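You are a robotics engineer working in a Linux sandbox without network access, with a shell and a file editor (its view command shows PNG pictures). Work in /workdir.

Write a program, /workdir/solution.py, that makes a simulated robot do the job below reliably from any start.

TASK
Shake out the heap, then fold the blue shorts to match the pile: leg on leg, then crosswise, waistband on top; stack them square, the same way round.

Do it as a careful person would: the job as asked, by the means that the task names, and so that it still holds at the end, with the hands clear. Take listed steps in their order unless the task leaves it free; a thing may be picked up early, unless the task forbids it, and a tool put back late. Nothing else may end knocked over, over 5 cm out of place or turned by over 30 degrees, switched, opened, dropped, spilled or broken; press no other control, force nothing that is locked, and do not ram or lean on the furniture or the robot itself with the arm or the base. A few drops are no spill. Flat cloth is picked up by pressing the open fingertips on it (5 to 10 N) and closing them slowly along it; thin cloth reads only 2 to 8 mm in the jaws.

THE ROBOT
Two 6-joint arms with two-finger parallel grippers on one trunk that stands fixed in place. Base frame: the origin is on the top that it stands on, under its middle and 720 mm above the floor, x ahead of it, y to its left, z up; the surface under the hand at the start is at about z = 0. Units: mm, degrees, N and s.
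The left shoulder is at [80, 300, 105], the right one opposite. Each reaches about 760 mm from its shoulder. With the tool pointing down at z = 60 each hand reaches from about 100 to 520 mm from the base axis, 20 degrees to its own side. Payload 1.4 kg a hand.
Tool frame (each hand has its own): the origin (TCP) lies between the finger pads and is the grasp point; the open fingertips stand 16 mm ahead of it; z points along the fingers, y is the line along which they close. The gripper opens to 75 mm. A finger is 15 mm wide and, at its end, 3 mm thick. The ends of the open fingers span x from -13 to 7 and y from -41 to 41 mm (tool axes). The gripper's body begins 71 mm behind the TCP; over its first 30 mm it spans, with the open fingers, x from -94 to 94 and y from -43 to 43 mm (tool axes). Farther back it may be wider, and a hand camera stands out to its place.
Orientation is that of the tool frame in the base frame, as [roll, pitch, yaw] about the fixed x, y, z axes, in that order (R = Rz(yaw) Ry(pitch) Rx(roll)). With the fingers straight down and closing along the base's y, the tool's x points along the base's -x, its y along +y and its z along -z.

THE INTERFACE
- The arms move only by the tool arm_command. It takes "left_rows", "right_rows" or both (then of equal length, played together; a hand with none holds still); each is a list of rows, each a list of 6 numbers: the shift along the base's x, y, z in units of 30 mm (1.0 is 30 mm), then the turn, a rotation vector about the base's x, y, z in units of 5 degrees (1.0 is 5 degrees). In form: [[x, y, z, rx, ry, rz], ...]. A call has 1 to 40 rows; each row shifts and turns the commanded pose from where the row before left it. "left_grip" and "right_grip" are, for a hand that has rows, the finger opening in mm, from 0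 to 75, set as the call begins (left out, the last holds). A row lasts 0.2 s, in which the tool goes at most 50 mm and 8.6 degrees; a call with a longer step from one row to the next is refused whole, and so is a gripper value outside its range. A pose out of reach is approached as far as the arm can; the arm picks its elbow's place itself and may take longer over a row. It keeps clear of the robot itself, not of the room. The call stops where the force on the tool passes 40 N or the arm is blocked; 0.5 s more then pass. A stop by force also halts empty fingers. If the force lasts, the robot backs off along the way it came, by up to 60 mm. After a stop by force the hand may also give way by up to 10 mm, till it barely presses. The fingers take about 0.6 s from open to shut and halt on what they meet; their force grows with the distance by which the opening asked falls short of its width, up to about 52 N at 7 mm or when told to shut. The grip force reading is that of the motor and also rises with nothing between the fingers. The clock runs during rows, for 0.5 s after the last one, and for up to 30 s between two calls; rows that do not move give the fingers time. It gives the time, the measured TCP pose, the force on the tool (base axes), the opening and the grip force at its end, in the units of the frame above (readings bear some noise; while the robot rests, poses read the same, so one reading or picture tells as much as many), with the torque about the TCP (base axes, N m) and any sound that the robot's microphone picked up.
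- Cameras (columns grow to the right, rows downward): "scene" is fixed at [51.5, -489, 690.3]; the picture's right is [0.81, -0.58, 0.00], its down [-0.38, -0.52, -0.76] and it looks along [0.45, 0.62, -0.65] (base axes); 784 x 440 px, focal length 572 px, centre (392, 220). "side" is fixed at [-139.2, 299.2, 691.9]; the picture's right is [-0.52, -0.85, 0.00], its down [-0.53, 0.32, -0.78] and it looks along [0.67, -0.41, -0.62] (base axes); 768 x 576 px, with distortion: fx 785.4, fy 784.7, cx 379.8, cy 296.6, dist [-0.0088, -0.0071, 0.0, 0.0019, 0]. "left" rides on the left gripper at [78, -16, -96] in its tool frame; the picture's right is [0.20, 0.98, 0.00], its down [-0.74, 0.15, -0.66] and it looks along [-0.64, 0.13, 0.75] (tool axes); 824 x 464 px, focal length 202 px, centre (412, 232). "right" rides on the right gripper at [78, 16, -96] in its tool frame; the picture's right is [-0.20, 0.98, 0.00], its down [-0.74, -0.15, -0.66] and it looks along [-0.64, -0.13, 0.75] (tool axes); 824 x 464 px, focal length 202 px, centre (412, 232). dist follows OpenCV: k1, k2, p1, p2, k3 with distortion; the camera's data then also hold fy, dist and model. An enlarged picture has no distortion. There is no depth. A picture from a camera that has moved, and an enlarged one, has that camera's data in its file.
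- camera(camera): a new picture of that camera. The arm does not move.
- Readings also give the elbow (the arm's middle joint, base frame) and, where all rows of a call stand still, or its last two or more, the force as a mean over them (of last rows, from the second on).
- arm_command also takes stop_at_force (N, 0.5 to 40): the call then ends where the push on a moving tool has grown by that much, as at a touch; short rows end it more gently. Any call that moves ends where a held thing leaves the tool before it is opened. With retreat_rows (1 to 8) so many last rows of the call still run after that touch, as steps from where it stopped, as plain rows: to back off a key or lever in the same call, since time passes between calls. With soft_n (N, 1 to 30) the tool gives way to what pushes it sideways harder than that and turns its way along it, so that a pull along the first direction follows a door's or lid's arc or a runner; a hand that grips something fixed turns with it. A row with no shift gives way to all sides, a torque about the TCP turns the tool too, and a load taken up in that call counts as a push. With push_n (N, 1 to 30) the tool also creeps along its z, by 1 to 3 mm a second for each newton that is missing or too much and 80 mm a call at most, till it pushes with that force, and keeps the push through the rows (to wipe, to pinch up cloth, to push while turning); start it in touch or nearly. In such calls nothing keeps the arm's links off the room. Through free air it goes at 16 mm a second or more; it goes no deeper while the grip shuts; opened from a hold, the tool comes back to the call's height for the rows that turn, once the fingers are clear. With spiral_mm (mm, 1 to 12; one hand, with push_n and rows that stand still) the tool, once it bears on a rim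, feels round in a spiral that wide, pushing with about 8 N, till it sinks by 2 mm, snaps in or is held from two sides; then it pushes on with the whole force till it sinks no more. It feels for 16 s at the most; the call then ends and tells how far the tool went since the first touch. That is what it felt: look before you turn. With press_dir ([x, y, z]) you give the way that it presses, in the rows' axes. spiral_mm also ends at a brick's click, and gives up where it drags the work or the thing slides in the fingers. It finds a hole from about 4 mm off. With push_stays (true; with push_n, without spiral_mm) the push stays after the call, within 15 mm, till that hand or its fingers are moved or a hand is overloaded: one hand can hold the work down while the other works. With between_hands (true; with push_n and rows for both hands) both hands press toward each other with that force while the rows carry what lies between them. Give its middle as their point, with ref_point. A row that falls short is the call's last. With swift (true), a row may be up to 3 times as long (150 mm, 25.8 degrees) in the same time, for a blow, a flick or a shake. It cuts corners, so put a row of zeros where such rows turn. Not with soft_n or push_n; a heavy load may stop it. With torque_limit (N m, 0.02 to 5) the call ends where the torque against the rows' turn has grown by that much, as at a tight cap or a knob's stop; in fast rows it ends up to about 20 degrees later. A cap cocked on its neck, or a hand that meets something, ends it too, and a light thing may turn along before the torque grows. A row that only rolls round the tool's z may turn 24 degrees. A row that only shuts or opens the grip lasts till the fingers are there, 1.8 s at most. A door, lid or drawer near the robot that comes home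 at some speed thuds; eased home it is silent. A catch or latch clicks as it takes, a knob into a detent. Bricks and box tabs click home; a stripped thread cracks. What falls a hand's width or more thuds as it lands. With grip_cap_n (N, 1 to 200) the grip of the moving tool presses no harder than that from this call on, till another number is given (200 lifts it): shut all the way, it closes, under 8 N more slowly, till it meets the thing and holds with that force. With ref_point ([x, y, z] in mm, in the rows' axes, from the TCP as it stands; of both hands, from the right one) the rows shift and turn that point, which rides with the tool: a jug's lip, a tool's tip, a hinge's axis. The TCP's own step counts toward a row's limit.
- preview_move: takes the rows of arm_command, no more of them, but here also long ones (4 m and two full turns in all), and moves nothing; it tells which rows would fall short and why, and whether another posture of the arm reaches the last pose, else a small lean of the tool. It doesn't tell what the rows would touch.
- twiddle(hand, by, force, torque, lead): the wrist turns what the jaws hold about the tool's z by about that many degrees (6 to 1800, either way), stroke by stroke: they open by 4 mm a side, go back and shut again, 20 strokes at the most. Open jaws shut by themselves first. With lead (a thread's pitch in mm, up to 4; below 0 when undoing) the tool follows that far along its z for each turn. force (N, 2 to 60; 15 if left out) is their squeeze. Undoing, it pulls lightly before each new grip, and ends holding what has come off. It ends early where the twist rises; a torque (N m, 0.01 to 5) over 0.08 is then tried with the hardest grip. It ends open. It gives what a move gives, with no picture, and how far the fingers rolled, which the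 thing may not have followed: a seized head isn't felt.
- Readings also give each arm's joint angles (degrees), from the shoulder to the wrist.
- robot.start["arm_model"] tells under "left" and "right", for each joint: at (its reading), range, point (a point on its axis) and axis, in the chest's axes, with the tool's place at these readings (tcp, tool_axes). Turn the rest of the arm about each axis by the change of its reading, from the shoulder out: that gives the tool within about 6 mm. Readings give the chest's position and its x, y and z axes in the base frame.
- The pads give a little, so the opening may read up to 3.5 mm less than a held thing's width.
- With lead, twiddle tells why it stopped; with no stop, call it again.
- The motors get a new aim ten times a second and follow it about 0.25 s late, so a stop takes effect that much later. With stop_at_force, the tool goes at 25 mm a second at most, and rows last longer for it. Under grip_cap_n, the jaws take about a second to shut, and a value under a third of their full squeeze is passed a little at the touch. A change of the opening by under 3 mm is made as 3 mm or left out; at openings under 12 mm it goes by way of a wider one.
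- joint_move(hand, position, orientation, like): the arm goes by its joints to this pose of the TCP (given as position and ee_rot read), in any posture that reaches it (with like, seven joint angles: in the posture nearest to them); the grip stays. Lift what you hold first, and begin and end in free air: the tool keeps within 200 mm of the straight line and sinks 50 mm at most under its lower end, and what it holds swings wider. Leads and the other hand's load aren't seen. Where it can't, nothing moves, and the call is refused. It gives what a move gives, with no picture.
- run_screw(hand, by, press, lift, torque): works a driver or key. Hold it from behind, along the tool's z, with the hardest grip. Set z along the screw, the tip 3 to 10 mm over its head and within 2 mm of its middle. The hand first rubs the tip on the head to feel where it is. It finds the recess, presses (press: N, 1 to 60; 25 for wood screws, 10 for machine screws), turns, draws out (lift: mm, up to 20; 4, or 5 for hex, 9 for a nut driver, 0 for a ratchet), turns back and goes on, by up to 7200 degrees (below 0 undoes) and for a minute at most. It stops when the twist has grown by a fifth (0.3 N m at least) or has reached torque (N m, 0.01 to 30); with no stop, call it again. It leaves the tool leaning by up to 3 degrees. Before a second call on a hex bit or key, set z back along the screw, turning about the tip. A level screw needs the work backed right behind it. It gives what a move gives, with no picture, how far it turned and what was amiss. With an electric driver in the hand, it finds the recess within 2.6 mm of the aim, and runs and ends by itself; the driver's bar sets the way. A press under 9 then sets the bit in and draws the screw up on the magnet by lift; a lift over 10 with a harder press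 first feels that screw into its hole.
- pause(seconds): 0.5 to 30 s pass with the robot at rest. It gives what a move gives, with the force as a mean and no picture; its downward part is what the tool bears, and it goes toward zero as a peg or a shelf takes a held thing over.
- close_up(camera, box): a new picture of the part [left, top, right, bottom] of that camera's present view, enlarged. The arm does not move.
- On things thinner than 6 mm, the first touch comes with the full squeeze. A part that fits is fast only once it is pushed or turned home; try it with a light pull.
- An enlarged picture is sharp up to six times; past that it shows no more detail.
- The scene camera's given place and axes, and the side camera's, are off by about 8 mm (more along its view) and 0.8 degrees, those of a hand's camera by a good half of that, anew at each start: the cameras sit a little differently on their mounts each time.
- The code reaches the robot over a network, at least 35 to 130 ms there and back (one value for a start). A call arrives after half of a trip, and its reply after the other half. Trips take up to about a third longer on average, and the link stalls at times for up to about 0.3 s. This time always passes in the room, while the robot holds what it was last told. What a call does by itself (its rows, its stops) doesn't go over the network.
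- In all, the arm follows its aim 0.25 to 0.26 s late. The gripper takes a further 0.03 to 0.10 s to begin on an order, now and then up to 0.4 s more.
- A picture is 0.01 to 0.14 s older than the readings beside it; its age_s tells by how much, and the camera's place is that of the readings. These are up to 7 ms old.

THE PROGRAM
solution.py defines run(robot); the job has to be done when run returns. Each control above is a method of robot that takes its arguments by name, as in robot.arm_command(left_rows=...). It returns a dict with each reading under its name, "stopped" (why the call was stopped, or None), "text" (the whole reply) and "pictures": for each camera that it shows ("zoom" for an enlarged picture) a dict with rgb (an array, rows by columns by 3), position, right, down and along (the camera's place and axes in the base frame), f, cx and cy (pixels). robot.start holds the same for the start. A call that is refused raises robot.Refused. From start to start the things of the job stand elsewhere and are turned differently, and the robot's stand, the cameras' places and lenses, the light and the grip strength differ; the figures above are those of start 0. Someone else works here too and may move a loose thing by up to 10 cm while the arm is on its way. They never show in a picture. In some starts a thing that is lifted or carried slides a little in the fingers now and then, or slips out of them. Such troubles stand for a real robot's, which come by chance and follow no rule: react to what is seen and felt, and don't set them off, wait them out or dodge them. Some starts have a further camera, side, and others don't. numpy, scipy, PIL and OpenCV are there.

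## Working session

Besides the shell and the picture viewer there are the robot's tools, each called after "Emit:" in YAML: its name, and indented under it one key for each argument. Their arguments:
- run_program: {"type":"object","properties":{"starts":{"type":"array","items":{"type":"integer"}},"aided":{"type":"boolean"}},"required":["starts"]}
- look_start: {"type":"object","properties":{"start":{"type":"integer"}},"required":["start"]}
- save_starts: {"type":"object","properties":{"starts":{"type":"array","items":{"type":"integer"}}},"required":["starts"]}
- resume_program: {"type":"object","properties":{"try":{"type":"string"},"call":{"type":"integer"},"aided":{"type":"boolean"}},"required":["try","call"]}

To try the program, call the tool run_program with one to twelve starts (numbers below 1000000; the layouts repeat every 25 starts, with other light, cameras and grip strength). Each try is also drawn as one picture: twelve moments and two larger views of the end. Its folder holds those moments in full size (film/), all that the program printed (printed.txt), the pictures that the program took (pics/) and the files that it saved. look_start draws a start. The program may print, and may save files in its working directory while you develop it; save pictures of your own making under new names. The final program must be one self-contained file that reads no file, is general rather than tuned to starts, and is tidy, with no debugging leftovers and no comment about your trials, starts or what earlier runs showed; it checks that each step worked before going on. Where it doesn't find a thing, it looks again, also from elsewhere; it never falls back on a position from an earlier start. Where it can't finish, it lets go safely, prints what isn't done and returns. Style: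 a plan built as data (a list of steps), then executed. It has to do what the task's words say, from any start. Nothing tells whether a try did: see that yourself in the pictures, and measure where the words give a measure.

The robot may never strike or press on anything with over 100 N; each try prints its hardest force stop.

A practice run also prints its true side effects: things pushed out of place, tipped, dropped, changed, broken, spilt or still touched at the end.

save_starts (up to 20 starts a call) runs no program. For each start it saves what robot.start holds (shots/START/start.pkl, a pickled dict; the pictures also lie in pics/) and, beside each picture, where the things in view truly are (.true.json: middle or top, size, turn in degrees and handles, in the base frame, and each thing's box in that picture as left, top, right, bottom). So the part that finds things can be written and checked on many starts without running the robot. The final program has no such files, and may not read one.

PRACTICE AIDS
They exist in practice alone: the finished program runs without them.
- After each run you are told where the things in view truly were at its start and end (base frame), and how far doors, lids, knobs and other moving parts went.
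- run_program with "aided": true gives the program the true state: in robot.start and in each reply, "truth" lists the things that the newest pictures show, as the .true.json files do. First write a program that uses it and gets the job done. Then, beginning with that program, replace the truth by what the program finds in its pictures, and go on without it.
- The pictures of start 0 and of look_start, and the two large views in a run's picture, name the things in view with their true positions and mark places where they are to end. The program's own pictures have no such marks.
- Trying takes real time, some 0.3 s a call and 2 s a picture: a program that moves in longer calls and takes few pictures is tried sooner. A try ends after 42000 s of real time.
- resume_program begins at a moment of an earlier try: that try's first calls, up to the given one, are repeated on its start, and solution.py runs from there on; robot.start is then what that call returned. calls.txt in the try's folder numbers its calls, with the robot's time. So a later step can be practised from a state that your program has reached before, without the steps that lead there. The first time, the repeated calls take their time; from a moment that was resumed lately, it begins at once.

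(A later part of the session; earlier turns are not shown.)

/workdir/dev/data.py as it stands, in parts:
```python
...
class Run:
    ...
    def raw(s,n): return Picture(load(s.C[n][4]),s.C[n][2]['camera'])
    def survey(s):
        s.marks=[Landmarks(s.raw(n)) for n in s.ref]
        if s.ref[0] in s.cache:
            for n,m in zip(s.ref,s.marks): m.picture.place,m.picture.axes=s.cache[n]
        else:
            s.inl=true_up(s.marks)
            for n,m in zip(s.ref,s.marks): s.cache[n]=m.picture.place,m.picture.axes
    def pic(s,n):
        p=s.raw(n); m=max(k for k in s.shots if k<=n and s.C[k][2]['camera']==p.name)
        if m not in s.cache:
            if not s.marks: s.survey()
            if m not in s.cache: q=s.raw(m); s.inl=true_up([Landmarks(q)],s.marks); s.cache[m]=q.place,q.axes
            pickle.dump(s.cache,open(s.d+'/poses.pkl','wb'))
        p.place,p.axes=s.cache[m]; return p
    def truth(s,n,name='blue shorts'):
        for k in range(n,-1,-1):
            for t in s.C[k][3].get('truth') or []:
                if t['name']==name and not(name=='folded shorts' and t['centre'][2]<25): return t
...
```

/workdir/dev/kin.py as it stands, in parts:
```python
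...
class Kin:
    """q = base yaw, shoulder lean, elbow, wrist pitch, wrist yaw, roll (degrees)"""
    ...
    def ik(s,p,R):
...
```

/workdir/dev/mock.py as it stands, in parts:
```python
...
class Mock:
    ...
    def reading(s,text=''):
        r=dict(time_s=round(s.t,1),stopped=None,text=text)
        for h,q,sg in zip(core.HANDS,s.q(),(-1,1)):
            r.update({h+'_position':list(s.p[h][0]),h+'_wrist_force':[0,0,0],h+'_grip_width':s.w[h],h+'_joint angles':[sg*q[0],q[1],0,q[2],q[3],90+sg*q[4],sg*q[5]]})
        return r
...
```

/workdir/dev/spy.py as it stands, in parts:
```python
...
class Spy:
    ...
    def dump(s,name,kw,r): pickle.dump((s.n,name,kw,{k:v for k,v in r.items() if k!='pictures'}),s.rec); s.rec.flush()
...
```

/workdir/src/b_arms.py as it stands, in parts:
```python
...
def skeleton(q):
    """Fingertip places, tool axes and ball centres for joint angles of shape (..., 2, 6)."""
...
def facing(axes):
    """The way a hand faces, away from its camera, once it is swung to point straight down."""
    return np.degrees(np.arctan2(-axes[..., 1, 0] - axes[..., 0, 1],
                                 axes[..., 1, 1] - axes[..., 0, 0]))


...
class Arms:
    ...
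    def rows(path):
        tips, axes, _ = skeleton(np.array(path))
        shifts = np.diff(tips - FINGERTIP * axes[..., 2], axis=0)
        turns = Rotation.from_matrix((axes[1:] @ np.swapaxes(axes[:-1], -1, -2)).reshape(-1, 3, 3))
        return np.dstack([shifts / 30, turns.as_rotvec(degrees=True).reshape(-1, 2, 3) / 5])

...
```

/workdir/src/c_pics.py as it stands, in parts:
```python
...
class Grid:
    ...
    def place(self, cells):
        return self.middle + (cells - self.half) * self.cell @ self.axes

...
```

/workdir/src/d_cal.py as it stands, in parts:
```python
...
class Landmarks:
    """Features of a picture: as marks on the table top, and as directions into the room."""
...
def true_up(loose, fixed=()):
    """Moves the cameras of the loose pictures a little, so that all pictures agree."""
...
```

View /workdir/view/a.jpg

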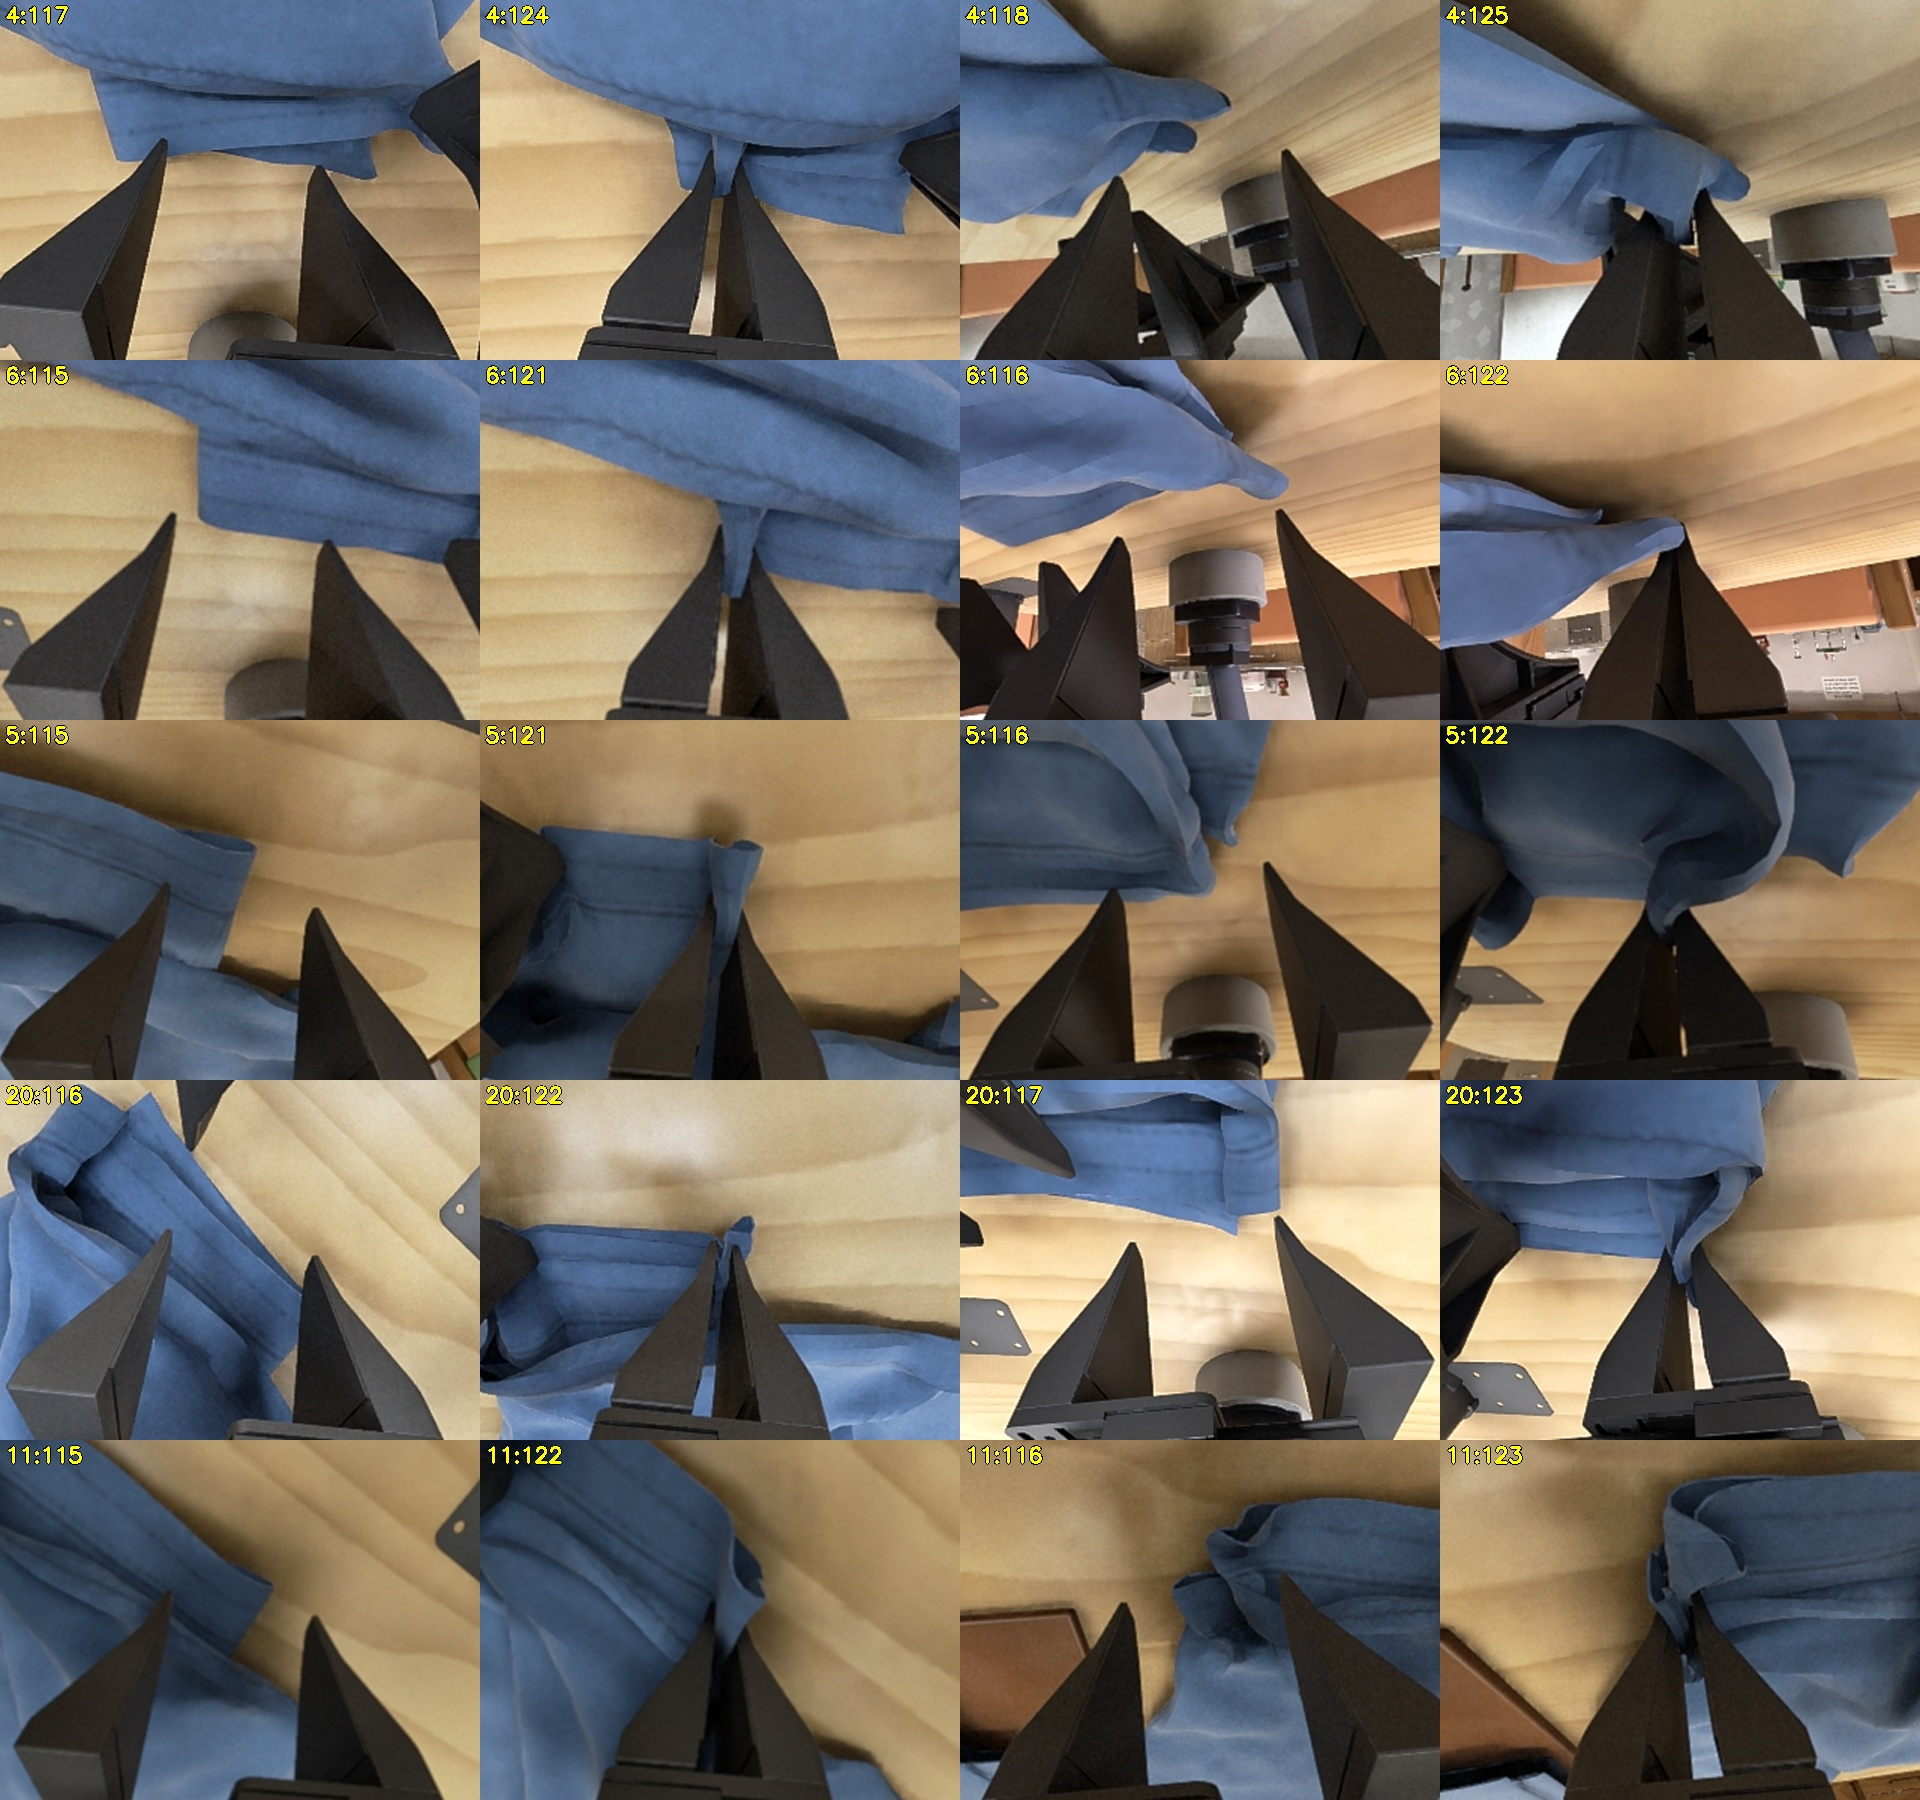

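```bash
cd /workdir && cat > dev/t.py <<'E'
from data import *
for s in [25,33,10,23,4,6,5,20,3,11]:
    R=Run('010',s); R.survey(); print('==',s)
    for n in R.shots[7:]:
        p=R.raw(n)
        if p.name=='scene' or p.place[2]>230: continue
        r=[c[3] for k,c in R.C.items() if k<n and c[1]=='arm_command'][-1]
        if r[p.name+'_grip_width']<20: continue
        P=np.array(r[p.name+'_position']); A=Rotation.from_euler('xyz',r[p.name+'_ee_rot'],degrees=True).as_matrix(); tip=P+16*A[:,2]; loc=(tip-p.place)@p.axes; a0=p.axes
        inl=true_up([Landmarks(p)],R.marks); print(n,p.name[0],tip.round(),'yaw',round(facing(A)),'off',p.place+p.axes@loc-tip,'rot',Rotation.from_matrix(p.axes@a0.T).as_rotvec(degrees=True),inl)
E
python3 dev/t.py
```

```text
== 25
22 r [320. 114.  51.] yaw 1 off [ 15.   -8.6 -11.4] rot [-1.3  7.  -2. ] [[8], [1]]
35 l [259. 112.  49.] yaw -174 off [-2.2 -3.4  3.1] rot [ 1.  -2.6 -0.6] [[11], [1]]
60 l [143. 208.  44.] yaw -15 off [ 7.8  2.4 -5.5] rot [-0.7  6.5 -0.6] [[6], [5]]
61 r [203.   5.  46.] yaw 43 off [ 4.9 -2.2 -6.6] rot [-3.2  0.4 -1.3] [[19], [8]]
87 l [193. 275.  44.] yaw 15 off [-2.9 26.  14.5] rot [13.6 -3.9 -5.8] [[0], [4]]
107 l [131. 107.  48.] yaw 33 off [4.2 2.7 4.9] rot [-5.9 -2.1  1.1] [[0], [3]]
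108 r [167.  -8.  45.] yaw 174 off [-6.4 -2.2  1. ] rot [-2.7 -1.8  3.6] [[11], [1]]
== 33
22 r [330.  50.  51.] yaw 16 off [15.2  9.   3.4] rot [ 0.4  2.8 -3. ] [[22], [0]]
35 l [268.  55.  47.] yaw 9 off [ 16.5 -19.7  -5.7] rot [2.7 1.7 0.7] [[6], [2]]
61 l [216. 241.  45.] yaw -9 off [ 0.3 -6.3  0.8] rot [-0.6 -0.4 -3.6] [[1], [2]]
62 r [206. -48.  46.] yaw 0 off [16.5 -9.2 -3.2] rot [ 1.   0.2 -2.8] [[6], [10]]
88 l [196. 234.  49.] yaw 6 off [10.2 -2.2  2.4] rot [ 1.6 -6.1 -4.9] [[3], [6]]
107 l [208.  19.  45.] yaw 168 off [ 4.  -3.7 -1.4] rot [-2.2  1.3 -5.1] [[7], [1]]
108 r [ 188. -100.   50.] yaw 156 off [8.5 5.7 1.2] rot [-0.6  0.3 -3.5] [[11], [1]]
== 10
22 r [343. 151.  51.] yaw -3 off [ 7.4 -3.1 13.8] rot [ 3.6 -1.7  2.6] [[11], [4]]
45 l [319. 224.  45.] yaw -76 off [ 3.7 -4.7  1.8] rot [-1.4  0.  -2.2] [[4], [31]]
69 l [203. 314.  44.] yaw 18 off [5.8 1.4 2.7] rot [-2.8 -1.7 -1.7] [[3], [8]]
70 r [214. -31.  46.] yaw -3 off [10.6  5.5 -4.4] rot [-0.3 -0.7  2. ] [[9], [4]]
97 l [200. 302.  44.] yaw 22 off [ 3.  -6.5 -0.6] rot [-3.1 -1.4 -2.1] [[2], [10]]
117 l [189.  90.  45.] yaw -156 off [ 2.8 -4.3 -0.4] rot [-3.1 -0.8  0.1] [[4], [0]]
118 r [190. -14.  46.] yaw -168 off [-2.8  4.4 -7.5] rot [-0.4 -3.1  1.2] [[6], [3]]
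== 23
22 r [351. 144.  42.] yaw 34 off [ -0.3 -14.7  -2.1] rot [-2.8 -0.4 -1.1] [[48], [3]]
45 l [132.  20.  46.] yaw 16 off [ 7.9  2.5 -7.8] rot [ 1.7 -0.7  0.9] [[32], [0]]
69 l [164. 198.  46.] yaw 55 off [-0.   0.9  3.5] rot [ 5.1 -4.   0.9] [[9], [4]]
70 r [215.  95.  46.] yaw -167 off [11.4 -6.4  4.2] rot [-2.1 -1.5 -0.9] [[10], [3]]
97 l [189. 313.  43.] yaw 34 off [ 4.5  1.2 -2.1] rot [0.5 0.  0.8] [[1], [11]]
117 l [213. 106.  49.] yaw 1 off [ 3.6  3.3 20.9] rot [-4.2  0.1 -0.1] [[3], [3]]
118 r [221. -17.  46.] yaw -174 off [11.1 -8.5 -1. ] rot [-3.5 -2.8 -1.3] [[7], [0]]
== 4
22 r [319.  72.  46.] yaw 5 off [  8.3  -4.5 -11.3] rot [-0.9  5.9 -5.1] [[7], [4]]
46 l [408. 192.  45.] yaw -94 off [ 3.5 -3.1  4.8] rot [ 1.3 -2.  -4.9] [[8], [22]]
70 l [217. 225.  45.] yaw -41 off [10.2  3.2 -0.3] rot [ 1.7 -2.  -5.4] [[8], [15]]
71 r [ 199. -113.   46.] yaw 40 off [ 0.3 -4.3  1.7] rot [-2.3 -0.8 -4.1] [[7], [1]]
97 l [204. 232.  45.] yaw 2 off [ 6.4 -1.4  8.6] rot [ 1.  -1.6 -5.6] [[0], [13]]
117 l [199.   0.  44.] yaw 168 off [-0.4  4.8 -4.5] rot [ 1.  -1.3 -3.7] [[15], [3]]
118 r [196. -96.  50.] yaw 143 off [-0.1  5.5  7.9] rot [ 0.8  2.8 -2.1] [[2], [0]]
== 6
22 r [304. 104.  48.] yaw -3 off [-0.   1.9 -6.9] rot [ 0.8 -2.5  3.2] [[21], [7]]
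45 l [442. 183.  44.] yaw -100 off [ 4.3 -6.4  1.7] rot [-0.7  1.3  4.7] [[0], [17]]
70 l [221. 245.  44.] yaw 0 off [-1.9  2.3 -2.8] rot [-1.3  1.3  3.7] [[0], [7]]
71 r [199. -97.  46.] yaw -7 off [ 6.5  4.  -2.8] rot [ 2.3 -2.   2.8] [[13], [4]]
98 l [197. 247.  44.] yaw 4 off [ 3.5 -2.7 -6.2] rot [-1.7  1.3  4.1] [[2], [8]]
115 l [186.  40.  49.] yaw 170 off [  9.9  -1.4 -13.3] rot [ 4.4 -0.7  4. ] [[3], [3]]
116 r [176. -84.  50.] yaw 159 off [-1.3  2.  -9.8] rot [ 2.1 -3.4  1.8] [[12], [0]]
== 5
22 r [350. 168.  47.] yaw 8 off [-10.6  11.7   0.2] rot [ 0.2 -1.9 -0. ] [[37], [2]]
45 l [215. 227.  50.] yaw -60 off [-11.3  19.7  -1.1] rot [3.5 2.4 0.5] [[18], [26]]
70 l [201. 331.  45.] yaw 88 off [-11.3  -3.   -1.6] rot [-4.1  0.2  0.5] [[3], [6]]
71 r [210.  -0.  45.] yaw 119 off [-1.  -0.1  6.4] rot [ 1.1 -2.  -1.2] [[2], [2]]
96 l [182. 300.  47.] yaw 31 off [-11.7  -2.2   2.8] rot [ 3.1  3.4 -0.6] [[2], [4]]
115 l [176. 138.  45.] yaw 4 off [-8.2 15.6 -1.7] rot [4.9 0.8 0.8] [[6], [4]]
116 r [176.  -3.  46.] yaw -175 off [-3.3 -0.4  2.4] rot [ 1.1 -0.  -0.7] [[9], [0]]
== 20
22 r [388. 169.  48.] yaw 15 off [-5.1 19.8  7.1] rot [ 2.1 -1.   0.4] [[32], [5]]
45 l [210. 248.  48.] yaw -61 off [ 5.6 13.7  1.8] rot [ 1.1  1.6 -4.4] [[10], [24]]
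69 l [198. 354.  45.] yaw -48 off [-3.8 -5.3 -0.9] rot [-0.3  0.3 -4.1] [[0], [22]]
70 r [190.  33.  45.] yaw 44 off [ 1.7 17.1 -3.2] rot [ 5.7 -1.   0.1] [[6], [3]]
97 l [195. 343.  46.] yaw 6 off [6. 6. 3.] rot [-0.7  0.  -5.2] [[6], [2]]
116 l [199. 125.  49.] yaw 36 off [ 5.  13.   0.6] rot [-2.8 -2.1 -2.5] [[20], [1]]
117 r [188.  35.  46.] yaw -168 off [-2.1 27.8  8.4] rot [ 2.4 -0.8  0.4] [[13], [2]]
== 3
22 r [349. 139.  54.] yaw 24 off [-4.2 12.2 -3.8] rot [ 2.  -0.4 -1.4] [[24], [1]]
46 l [331. 193.  44.] yaw -70 off [-8.1  4.4  5.6] rot [2.6 0.1 1.1] [[15], [29]]
70 l [218. 307.  44.] yaw 14 off [3.9 4.6 0.1] rot [1.6 2.3 0.6] [[1], [8]]
71 r [204. -45.  47.] yaw -8 off [-0.1  8.4 -9.5] rot [ 0.5 -3.3 -1.5] [[0], [12]]
98 l [194. 309.  44.] yaw 29 off [-7.1  1.3 -0.9] rot [1.4 1.2 0.1] [[1], [10]]
118 l [200. 115.  45.] yaw -7 off [4.1 4.5 4.3] rot [ 1.5 -2.5  1.2] [[2], [5]]
119 r [186. -13.  45.] yaw 177 off [-7.7 11.7  0.7] rot [ 4.4  0.8 -0.6] [[13], [0]]
== 11
22 r [382. 113.  48.] yaw 26 off [ 4.2 -8.6 -5.1] rot [-1.4  3.   1.3] [[18], [2]]
45 l [360. 191.  46.] yaw -72 off [-3.2 10.5  4.2] rot [ 0.9  1.  -0.1] [[19], [44]]
69 l [207. 328.  48.] yaw 92 off [-0.2 -3.   1.6] rot [-1.2  1.  -0.4] [[7], [2]]
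70 r [208. -30.  46.] yaw 86 off [ -8.9   3.  -11.7] rot [-3.8  1.6 -0. ] [[3], [10]]
96 l [184. 330.  45.] yaw 17 off [-1.7  0.7 10.3] rot [ 0.1 -1.7  0. ] [[10], [6]]
115 l [174. 115.  44.] yaw 21 off [ 2.4  5.4 -5.3] rot [ 1.6  5.3 -0.6] [[10], [2]]
116 r [183. -26.  46.] yaw 9 off [-4.6  2.4 -4.9] rot [-0.1  0.8  0.7] [[3], [1]]
```

```bash
cd /workdir && cat > dev/t.py <<'E'
from data import *
from scipy.optimize import least_squares
def qof(r):
    a=np.array([r[n+'_joint angles'] for n in HANDS]); return (np.delete(a,2,1)-[0,0,0,0,90,0])*[[-1,1,1,1,-1,-1],[1]*6]
D={}
for s in [25,33,10,23,4,6,5,20,3,11,9]:
    R=Run('010',s); R.survey(); rows=[]
    for n in R.shots:
        p=R.raw(n)
        if p.name=='scene': continue
        r=[c[3] for k,c in R.C.items() if k<n and c[1]=='arm_command'][-1]
        if p.place[2]<230 or r[p.name+'_grip_width']<20: continue
        c=R.pic(n); rows.append((n,HANDS.index(p.name),qof(r),p.place,p.axes,c.place,c.axes))
    D[s]=rows
pickle.dump(D,open('/tmp/poses.pkl','wb'))
for s in (25,4,20):
    for n,h,q,p0,a0,p1,a1 in D[s]:
        A=skeleton(q)[1][h]; print(s,n,h,q[h].round(),'dp',p1-p0,'rot tool',A.T@Rotation.from_matrix(a1@a0.T).as_rotvec(degrees=True))
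E
python3 dev/t.py
```

```text
25 3 0 [  66.  -16.   90.   82.   35. -107.] dp [-3.8 -0.2 -0.1] rot tool [0.3 1.3 1.1]
25 5 1 [-70.  -9.  79.  83. -35. 104.] dp [-3.1 -5.9 -6.2] rot tool [ 1.2 -0.   2.5]
25 9 0 [ 27.   4.  63.  82.  53. -94.] dp [-5.2  2.7 -2.4] rot tool [0.7 0.9 1. ]
25 11 1 [ 23. -21.  53.  83.   3.  88.] dp [ 6.8  4.  -5.4] rot tool [ 1.6 -0.8  0. ]
25 15 0 [-21. -21.  53.  82.  -2. -87.] dp [-11.2   5.4  -5.3] rot tool [1.8 0.8 1. ]
25 17 1 [-26.   5.  59.  82. -53.  92.] dp [ 9.2 -5.6 -4.3] rot tool [ 0.3 -0.5  2.4]
25 32 0 [-24. -21.  54.  82.  -3. -84.] dp [-6.6  7.  -2.8] rot tool [1.3 1.  1.6]
25 53 0 [-22. -21.  54.  82.  -2. -86.] dp [-9.5  6.2 -4.4] rot tool [1.7 0.9 1.1]
25 55 1 [-26.   6.  62.  82. -53.  92.] dp [ 9.9 -4.5 -4.1] rot tool [ 0.5 -0.5  2.4]
25 80 0 [-24. -21.  54.  82.  -3. -86.] dp [-8.   5.7 -5.3] rot tool [1.3 0.9 1.2]
25 82 1 [-26.   6.  61.  82. -53.  92.] dp [10.5 -5.5 -4.9] rot tool [ 0.5 -0.4  2.5]
25 101 0 [-24. -21.  54.  82.  -3. -86.] dp [-9.9  6.  -5.4] rot tool [1.5 1.2 1.3]
25 103 1 [-26.   4.  62.  81. -52.  93.] dp [ 9.6 -7.4 -4.5] rot tool [ 0.2 -0.5  2.6]
25 127 0 [-24. -21.  54.  82.  -4. -86.] dp [-8.   6.1 -4.8] rot tool [1.2 0.9 1.2]
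25 129 1 [-26.   6.  61.  81. -52.  93.] dp [ 9.6 -4.9 -5.8] rot tool [ 0.5 -0.4  2.4]
4 3 0 [  66.  -16.   89.   82.   35. -107.] dp [-4.1  2.1 -5.2] rot tool [ 0.3 -1.1  5.2]
4 5 1 [-69.  -9.  79.  83. -35. 105.] dp [ -2.  -11.9  -8.4] rot tool [2.  0.5 6.1]
4 9 0 [ 26.   4.  62.  83.  53. -94.] dp [-6.7  1.  -6.3] rot tool [ 0.4 -1.6  5.2]
4 11 1 [ 24. -21.  54.  83.   4.  88.] dp [11.3  2.9 -1.4] rot tool [2.5 0.3 4.1]
4 15 0 [-23. -21.  53.  82.  -2. -87.] dp [-8.2 11.3 -4. ] rot tool [ 1.9 -1.4  4.2]
4 17 1 [-26.   4.  62.  81. -53.  92.] dp [11.1 -6.  -4. ] rot tool [0.8 0.7 6.2]
4 33 0 [ 49. -25.  81.  71.  23. -98.] dp [-4.8  4.7 -5.5] rot tool [ 0.8 -1.   4.9]
4 37 0 [ 25. -22.  57.  81.  25. 104.] dp [-4.   7.7 14.6] rot tool [-0.9  0.6  4.3]
4 41 0 [  66.  -18.   90.   82.   35. -107.] dp [-3.2  2.6 -4.1] rot tool [ 0.4 -1.3  5.1]
4 63 0 [-24. -21.  54.  82.  -3. -86.] dp [-6.3 10.3 -0.8] rot tool [ 1.6 -1.3  4.4]
4 65 1 [-26.   4.  62.  82. -53.  92.] dp [11.2 -5.1 -4.1] rot tool [0.8 0.7 6.1]
4 90 0 [-25. -21.  54.  82.  -5. -87.] dp [-5.9 10.6 -2.7] rot tool [ 1.6 -1.4  4.4]
4 92 1 [-26.   5.  62.  82. -53.  92.] dp [11.5 -4.9 -4.3] rot tool [0.8 0.7 6.1]
4 111 0 [-25. -22.  54.  81.  -4. -87.] dp [-7.1 12.2 -2.8] rot tool [ 2.1 -1.3  4.2]
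4 113 1 [-26.   4.  62.  81. -52.  92.] dp [11.5 -7.1 -3.6] rot tool [0.6 0.5 6.3]
4 138 0 [-24. -21.  54.  82.  -3. -86.] dp [-6.1 11.2 -1.5] rot tool [ 1.6 -1.1  4.5]
4 140 1 [-25.   4.  62.  81. -53.  92.] dp [11.  -5.4 -4.4] rot tool [0.8 0.7 6.1]
20 3 0 [  66.  -16.   90.   82.   35. -107.] dp [-4.4 -2.1  7.1] rot tool [1.2 1.6 5.5]
20 5 1 [-70. -10.  80.  82. -35. 104.] dp [-0.4 -8.4  1.8] rot tool [ 0.2 -1.2  0.4]
20 9 0 [ 26.   4.  63.  82.  53. -94.] dp [-0.1 -2.3  1.3] rot tool [ 0.2 -1.   5.4]
20 11 1 [ 24. -21.  53.  83.   4.  88.] dp [-0.9  5.2 -3.3] rot tool [-1.5  0.4  2.1]
20 15 0 [-23. -21.  52.  82.  -2. -88.] dp [ 4.5 -1.4 -0.2] rot tool [-1.1  0.3  6.1]
20 17 1 [-26.   4.  62.  82. -53.  92.] dp [ -2.5   5.8 -10.2] rot tool [-0.3  0.4  0. ]
20 33 0 [ 50. -24.  80.  72.  24. -97.] dp [22.5  8.   8. ] rot tool [ 1.1 -6.1  4.9]
20 37 0 [ 26. -22.  57.  82.  25. 104.] dp [12.1  3.6 24.7] rot tool [0.6 1.1 6.2]
20 41 0 [  66.  -18.   89.   82.   35. -107.] dp [-0.4  0.9  7.4] rot tool [1.  1.2 5.5]
20 62 0 [-23. -21.  53.  82.  -3. -86.] dp [ 5.5 -2.7  2.9] rot tool [-1.   0.3  6.3]
20 64 1 [-26.   6.  62.  81. -53.  92.] dp [ -1.3   5.  -10.4] rot tool [-0.2  0.4  0.1]
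20 90 0 [-22. -21.  54.  81.  -2. -85.] dp [ 5.  -2.   4.1] rot tool [-1.3  0.3  6.2]
20 92 1 [-26.   6.  62.  81. -53.  92.] dp [ -2.2   5.4 -11.4] rot tool [-0.2  0.5  0. ]
20 110 0 [-23. -21.  53.  82.  -2. -86.] dp [ 5.4 -1.7  2.7] rot tool [-1.1  0.6  6.3]
20 112 1 [-26.   4.  62.  81. -53.  92.] dp [-1.1  4.3 -9.4] rot tool [-0.4  0.2  0.1]
20 136 0 [-23. -21.  53.  82.  -3. -86.] dp [ 4.9 -1.   3.8] rot tool [-1.2  0.4  6.2]
20 138 1 [-26.   6.  62.  82. -53.  92.] dp [ -2.    5.8 -10.6] rot tool [-0.2  0.4  0. ]
```

```bash
cd /workdir && cat dev/vis.py | head -40; python3 - <<'E'
import sys; sys.path.insert(0,'dev')
from data import *
R=Run('010',23)
print(R.truth(91)); print([t for t in R.C[5][3]['truth'] if 'shorts' in t['name'] or 'board' in t['name']])
last=None
for n,c in R.C.items():
    for t in c[3].get('truth') or []:
        if t['name']=='folded shorts' and t['centre'][2]>25 and (t['centre'],t['yaw'])!=last: last=(t['centre'],t['yaw']); print(n,last)
E
sed -n 26,52p runs/010_start23/log.txt | cut -c1-220
```

```text
import json,cv2,numpy as np,glob,pickle
def load(f):
    p=json.load(open(f[:-4]+'.json')); p={k:np.array(v) if isinstance(v,list) else v for k,v in p.items()}; p['rgb']=cv2.imread(f)[:,:,::-1].copy(); return p
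def proj(p,P):
    d=(np.asarray(P,float)-p['position'])@np.array([p['right'],p['down'],p['along']]).T
    z=np.maximum(d[...,2],1e-3); return np.stack([p['cx']+p['f']*d[...,0]/z,p['cy']+p.get('fy',p['f'])*d[...,1]/z],-1)
def ortho(p,x0,x1,y0,y1,z=0,mm=1):
    X,Y=np.meshgrid(np.arange(x1,x0,-mm),np.arange(y1,y0,-mm),indexing='ij')
    uv=proj(p,np.stack([X,Y,X*0+z],-1)).astype(np.float32)
    return cv2.remap(p['rgb'],uv[...,0],uv[...,1],cv2.INTER_CUBIC)[:,:,::-1].copy()
def grid(im,x1,y1,mm,step=100):
    for x in range(-1000,1000,step):
        r=int((x1-x)/mm); c=int((y1-x)/mm)
        cv2.line(im,(0,r),(im.shape[1],r),(0,255,255),1); cv2.line(im,(c,0),(c,im.shape[0]),(0,255,255),1)
        cv2.putText(im,str(x),(0,r-2),0,.4,(0,0,255)); cv2.putText(im,str(x),(c+2,10),0,.4,(0,0,255))
    return im
{'name': 'blue shorts', 'centre': [422.0, 167.0, 6.0], 'corners': [[578.0, 410.0, 4.0], [182.0, 312.0, 25.0], [224.0, -32.0, 15.0], [701.0, -61.0, -14.0]], 'top_z': 38.0, 'own_corners': [[701.0, -61.0, -14.0], [568.0, 382.0, 2.0], [182.0, 312.0, 25.0], [228.0, -31.0, 8.0]], 'lies_open': 0.85, 'neck': [208.0, 150.0, 2.0]}
[{'name': 'blue shorts', 'centre': [423.0, 211.0, 34.0], 'corners': [[405.0, 363.0, 2.0], [303.0, 297.0, 3.0], [410.0, 93.0, 1.0], [537.0, 175.0, 34.0]], 'top_z': 115.0, 'own_corners': [[469.0, 217.0, 1.0], [414.0, 335.0, 1.0], [318.0, 297.0, 5.0], [347.0, 150.0, 2.0]], 'lies_open': 0.18, 'neck': [377.0, 274.0, 1.0]}, {'name': 'folded shorts', 'centre': [439.0, -284.0, 34.0], 'size': [317.0, 278.0, 16.0], 'yaw': 90.0, 'tilt': 0, 'foot_top_z': [26.0, 42.0]}, {'name': 'folded shorts', 'centre': [459.0, -283.0, 18.0], 'size': [317.0, 278.0, 16.0], 'yaw': 87.0, 'tilt': 0, 'foot_top_z': [7.0, 28.0]}, {'name': 'clothes board', 'centre': [443.0, -288.0, 5.0], 'size':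 [330.0, 350.0, 10.0], 'yaw': 89.0, 'tilt': 0, 'foot_top_z': [0.0, 10.0]}]
0 ([439.0, -284.0, 34.0], 90.0)
85 ([423.0, -283.0, 34.0], 98.0)
#23 t=17.9 real=79 cpu=0.04 3  L[286. 433. 280.] F[ 1. -1.  1.] w75.0 R[362. 163.  37.] F[-3. -3. -0.] w50.1 
#24 t=18.8 real=106 cpu=0.00 1  L[286. 433. 280.] F[-0. -0.  0.] w75.0 R[361. 162.  38.] F[-2. -2.  0.] w50.1 
lag [[-0.1 -0.8  1.7 -0.5 -0.6  0.7]] bias [[ 0.1  1.8 -1.6  0.9  1.1 -0.5]]
#25 t=20.3 real=172 cpu=0.02 4  L[286. 433. 280.] F[ 1. -1.  1.] w75.0 R[358. 160.  22.] F[ 1. -0. 17.] w49.8 
pressed {1: array([ 0.4, -0.8,  7.3])}
#26 t=22.6 real=273 cpu=0.00 1 {'right_grip': 0, 'grip_cap_n': 50} L[286. 433. 279.] F[ 1. -0.  1.] w75.0 R[359. 163.  21.] F[-2. -4. 13.] w2.9 
#27 t=None real=279 cpu=0.00 camera right ([[470, 217, 1], [399, 338, 1], [308, 279, 6], [344, 157, 1], [372, 267, 1]], 0.18, 108.0)
#28 t=24.2 real=337 cpu=0.04 4  L[286. 433. 279.] F[-0. -1.  2.] w75.0 R[356. 160.  44.] F[-0.  0. -2.] w2.7 
#29 t=27.5 real=470 cpu=0.07 13 {'swift': True} L[286. 433. 279.] F[-1. -1.  0.] w75.0 R[402.  18. 571.] F[-0. -1. -4.] w2.5 
#30 t=30.6 real=576 cpu=0.01 12 {'swift': True} L[286. 433. 279.] F[ 0. -1.  0.] w75.0 R[410.  13. 574.] F[ 0. -0. -1.] w2.5 
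#31 t=33.3 real=662 cpu=0.02 10 {'swift': True} L[303. 420. 417.] F[-0.  0.  1.] w75.0 R[402.  10. 588.] F[-1.  0. -4.] w2.5 
#32 t=None real=667 cpu=0.00 camera left ([[464, 2, 149], [540, -2, 258], [395, 104, 516], [389, 24, 552], [417, 107, 559]], 0.11, 625.0)
#33 t=None real=673 cpu=0.00 close_up left [712, 0, 824, 220] ([[446, 10, 148], [522, -4, 253], [395, 103, 516], [388, 24, 552], [417, 107, 559]], 0.11, 625.0)
#34 t=None real=679 cpu=0.00 camera scene ([[436, 16, 148], [514, 5, 251], [395, 104, 517], [388, 24, 553], [418, 107, 559]], 0.11, 625.0)
#35 t=38.2 real=818 cpu=0.03 19 {'swift': True} L[283. 374. 486.] F[-0.  0. -2.] w75.0 R[399.  11. 593.] F[-2. -2. -5.] w2.5 
#36 t=None real=825 cpu=0.00 camera left ([[447, 15, 154], [524, 9, 261], [391, 104, 522], [384, 24, 558], [412, 108, 566]], 0.11, 631.0)
#37 t=None real=832 cpu=0.00 close_up left [141, 171, 517, 463] ([[446, 16, 154], [522, 9, 260], [391, 105, 523], [384, 24, 558], [412, 108, 566]], 0.11, 631.0)
#38 t=43.6 real=1009 cpu=0.04 22 {'swift': True} L[280. 472. 327.] F[-1.  0.  1.] w75.0 R[398.  11. 593.] F[-0. -1. -5.] w2.5 
#39 t=48.8 real=1179 cpu=0.18 22 {'swift': True} L[280. 473. 327.] F[ 0. -1. -0.] w75.0 R[174. -87.  48.] F[2. 1. 1.] w2.5 
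#40 t=None real=1184 cpu=0.00 camera left ([[483, 206, 14], [461, 69, 1], [126, 25, 6], [152, -83, 14], [181, 22, 6]], 0.28, 58.0)
#41 t=None real=1190 cpu=0.00 close_up left [540, 75, 801, 333] ([[483, 206, 14], [461, 69, 1], [126, 25, 6], [151, -82, 14], [181, 22, 6]], 0.28, 58.0)
#42 t=None real=1195 cpu=0.00 camera scene ([[483, 206, 14], [461, 69, 1], [126, 25, 6], [151, -82, 14], [181, 22, 6]], 0.28, 58.0)
pinch 2.6 [[-53.  19. 118.  53.  24. -67.]
 [ 54.  -7. 130.  46.  -7.  15.]] {0: 2}
#43 t=52.7 real=1298 cpu=0.20 13 {'left_grip': 50, 'swift': True} L[135.  30.  66.] F[-0. -0.  1.] w50.1 R[172. -96.  45.] F[2. 1. 1.] w2.5 
#44 t=53.5 real=1323 cpu=0.00 1  L[138.  22.  61.] F[-0. -1.  0.] w50.1 R[172. -95.  45.] F[ 1.  2. -0.] w2.5 
#45 t=None real=1328 cpu=0.00 camera left ([[483, 206, 14], [461, 68, 1], [126, 22, 6], [151, -85, 7], [180, 20, 5]], 0.28, 68.0)
```

```bash
cd /workdir && grep -A14 '^#75 ' runs/010_start23/log.txt | cut -c1-260; grep -h -o -E "the (left|right) [a-z ]+(leant|knocked|touched|hit)[^,]*, up to [0-9]+ N" runs/010_*/log.txt | sort | uniq -c; grep -h STOP runs/010_*/log.txt | cut -c1-400
```

```text
#75 t=96.9 real=2237 cpu=0.00 1 {'left_grip': 0, 'right_grip': 0, 'grip_cap_n': 50} L[193. 192.  19.] F[ 1.  2. 17.] w3.0 R[191.  77.  18.] F[-0.  3.  9.] w2.2 
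#76 t=None real=2241 cpu=0.00 camera left ([[607, 101, 6], [602, 108, 20], [190, 184, 20], [213, 84, 1], [260, 199, 1]], 0.33, 53.0)
#77 t=None real=2245 cpu=0.00 camera right ([[607, 101, 6], [602, 108, 20], [190, 184, 20], [213, 84, 1], [260, 199, 1]], 0.33, 53.0)
#78 t=99.0 real=2289 cpu=0.05 6  L[186. 196.  56.] F[ 0. -0. -2.] w2.9 R[195.  73.  48.] F[-1.  0. -1.] w2.1 
#79 t=103.8 real=2392 cpu=0.21 19 {'swift': True} L[406. 316. 559.] F[ 0. -5. -2.] w2.9 R[439. -45. 553.] F[-3.  6. -3.] w2.0 
#80 t=108.1 real=2474 cpu=0.04 18 {'swift': True} L[399. 308. 570.] F[-1. -7. -2.] w2.9 R[416. -54. 574.] F[-0.  6. -2.] w2.0 
span 344.60292931589805
#81 t=None real=2477 cpu=0.00 camera scene ([[233, -78, 162], [252, 305, 183], [402, 303, 564], [410, -18, 575], [355, 159, 522]], 0.33, 589.0)
#82 t=None real=2481 cpu=0.00 camera left ([[266, -58, 144], [320, 354, 157], [403, 303, 564], [410, -18, 573], [358, 158, 516]], 0.22, 589.0)
#83 t=None real=2485 cpu=0.00 camera right ([[397, -38, 110], [464, 406, 153], [403, 303, 564], [412, -17, 571], [369, 157, 503]], 0.21, 588.0)
#84 t=110.5 real=2519 cpu=0.06 6 {'swift': True} L[598. 313. 496.] F[-2. -3. -2.] w2.9 R[605. -39. 502.] F[-4.  1. -2.] w2.0 
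#85 t=115.4 real=2628 cpu=0.17 20 {'swift': True} L[203. 319.  33.] F[ 2. -2.  1.] w2.9 R[204. -12.  32.] F[ 1.  0. -1.] w2.0  the right wrist leant on something, up to 5 N
#86 t=116.6 real=2653 cpu=0.00 1 {'left_grip': 55, 'right_grip': 55} L[202. 324.  32.] F[ 0.  0. -1.] w55.4 R[199. -27.  31.] F[-1. -1.  0.] w55.5 
#87 t=118.3 real=2679 cpu=0.04 5  L[203. 325.  90.] F[-0. -1. -0.] w55.4 R[200. -33.  90.] F[-0.  0. -1.] w55.5 
#88 t=123.9 real=2692 cpu=0.09 24 {'left_grip': 75, 'right_grip': 75, 'swift': True} L[254. 177. 486.] F[-0.  2. -1.] w75.0 R[ 415. -296.  403.] F[-1.  1. -1.] w75.0 
      1 the right forearm leant on something, up to 19 N
      1 the right forearm leant on something, up to 4 N
      1 the right wrist leant on something, up to 5 N
#133 t=169.0 real=3082 cpu=0.31 22 {'swift': True} L[192. 144.  32.] F[-1. -2. -0.] w2.2 R[155.  21.  37.] F[ 1.  1. -1.] w2.5 STOP stopped in row 22 (right hand): the arm was blocked; the commanded pose is now the measured one the right forearm leant on something, up to 19 N stops so far: 1 stopped in row 22 (right hand): the arm was blocked; the commanded pose is now the measured one
#41 t=40.5 real=978 cpu=0.10 12 {'swift': True} L[398. 190. 549.] F[ 1. -3. -1.] w4.8 R[399. -11. 522.] F[-0.  2. -5.] w4.0 STOP stopped in row 12 (right hand): the arm was blocked; the commanded pose is now the measured one stops so far: 1 stopped in row 12 (right hand): the arm was blocked; the commanded pose is now the measured one
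```

```bash
cd /workdir && grep -l "forearm leant" runs/010_*/log.txt; grep -l STOP runs/010_*/log.txt; cat > dev/t.py <<'E'
from data import *
from kin import Kin
def trace(s,n):
    R=Run('010',s); prev=[c[3] for k,c in R.C.items() if k<n and c[1]=='arm_command'][-1]; kw=R.C[n][2]; K=Kin('right')
    p=np.array(prev['right_position']); A=Rotation.from_euler('xyz',prev['right_ee_rot'],degrees=True).as_matrix(); print(s,n,prev['right_joint angles'],R.C[n][3]['right_joint angles'], R.truth(n,'folded shorts')['centre'])
    for row in np.array(kw['right_rows']):
        p=p+row[:3]*30; A=Rotation.from_rotvec(row[3:]*5,degrees=True).as_matrix()@A; q=K.ik(p,A); b=skeleton(np.array([q,q]))[2][1]
        print(p.round(),q.round(),'wrist',b[8].round(),'knuckle',b[9].round(),'motor',b[10].round())
trace(23,85); trace(4,133)
E
python3 dev/t.py
```

```text
runs/010_start10/log.txt
runs/010_start4/log.txt
runs/010_start10/log.txt
runs/010_start12/log.txt
23 85 [14.0, 51.7, 0.0, 32.2, -37.7, 31.1, -114.4] [77.6, 14.6, 0.0, 113.1, 58.2, 104.2, -115.2] [423.0, -283.0, 34.0]
[598. -40. 486.] [  12.   49.   28.  -14.  -72. -115.] wrist [ 493. -210.  394.] knuckle [ 558. -197.  428.] motor [ 535. -201.  473.]
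[589. -40. 461.] [  11.   51.   25.  -10.  -81. -116.] wrist [ 502. -218.  387.] knuckle [ 568. -205.  417.] motor [ 548. -209.  463.]AttributeError: 'NoneType' object has no attribute 'radians'

The above exception was the direct cause of the following exception:

Traceback (most recent call last):
  File "/workdir/dev/t.py", line 9, in <module>
    trace(23,85); trace(4,133)
    ~~~~~^^^^^^^
  File "/workdir/dev/t.py", line 7, in trace
    p=p+row[:3]*30; A=Rotation.from_rotvec(row[3:]*5,degrees=True).as_matrix()@A; q=K.ik(p,A); b=skeleton(np.array([q,q]))[2][1]
                                                                                                 ~~~~~~~~^^^^^^^^^^^^^^^^^
  File "/workdir/src/b_arms.py", line 18, in skeleton
    axes = spin(2, q[..., 0])
  File "/workdir/src/a_head.py", line 50, in spin
    c, s = np.cos(np.radians(angle)), np.sin(np.radians(angle))
                  ~~~~~~~~~~^^^^^^^
TypeError: loop of ufunc does not support argument 0 of type NoneType which has no callable radians method
```

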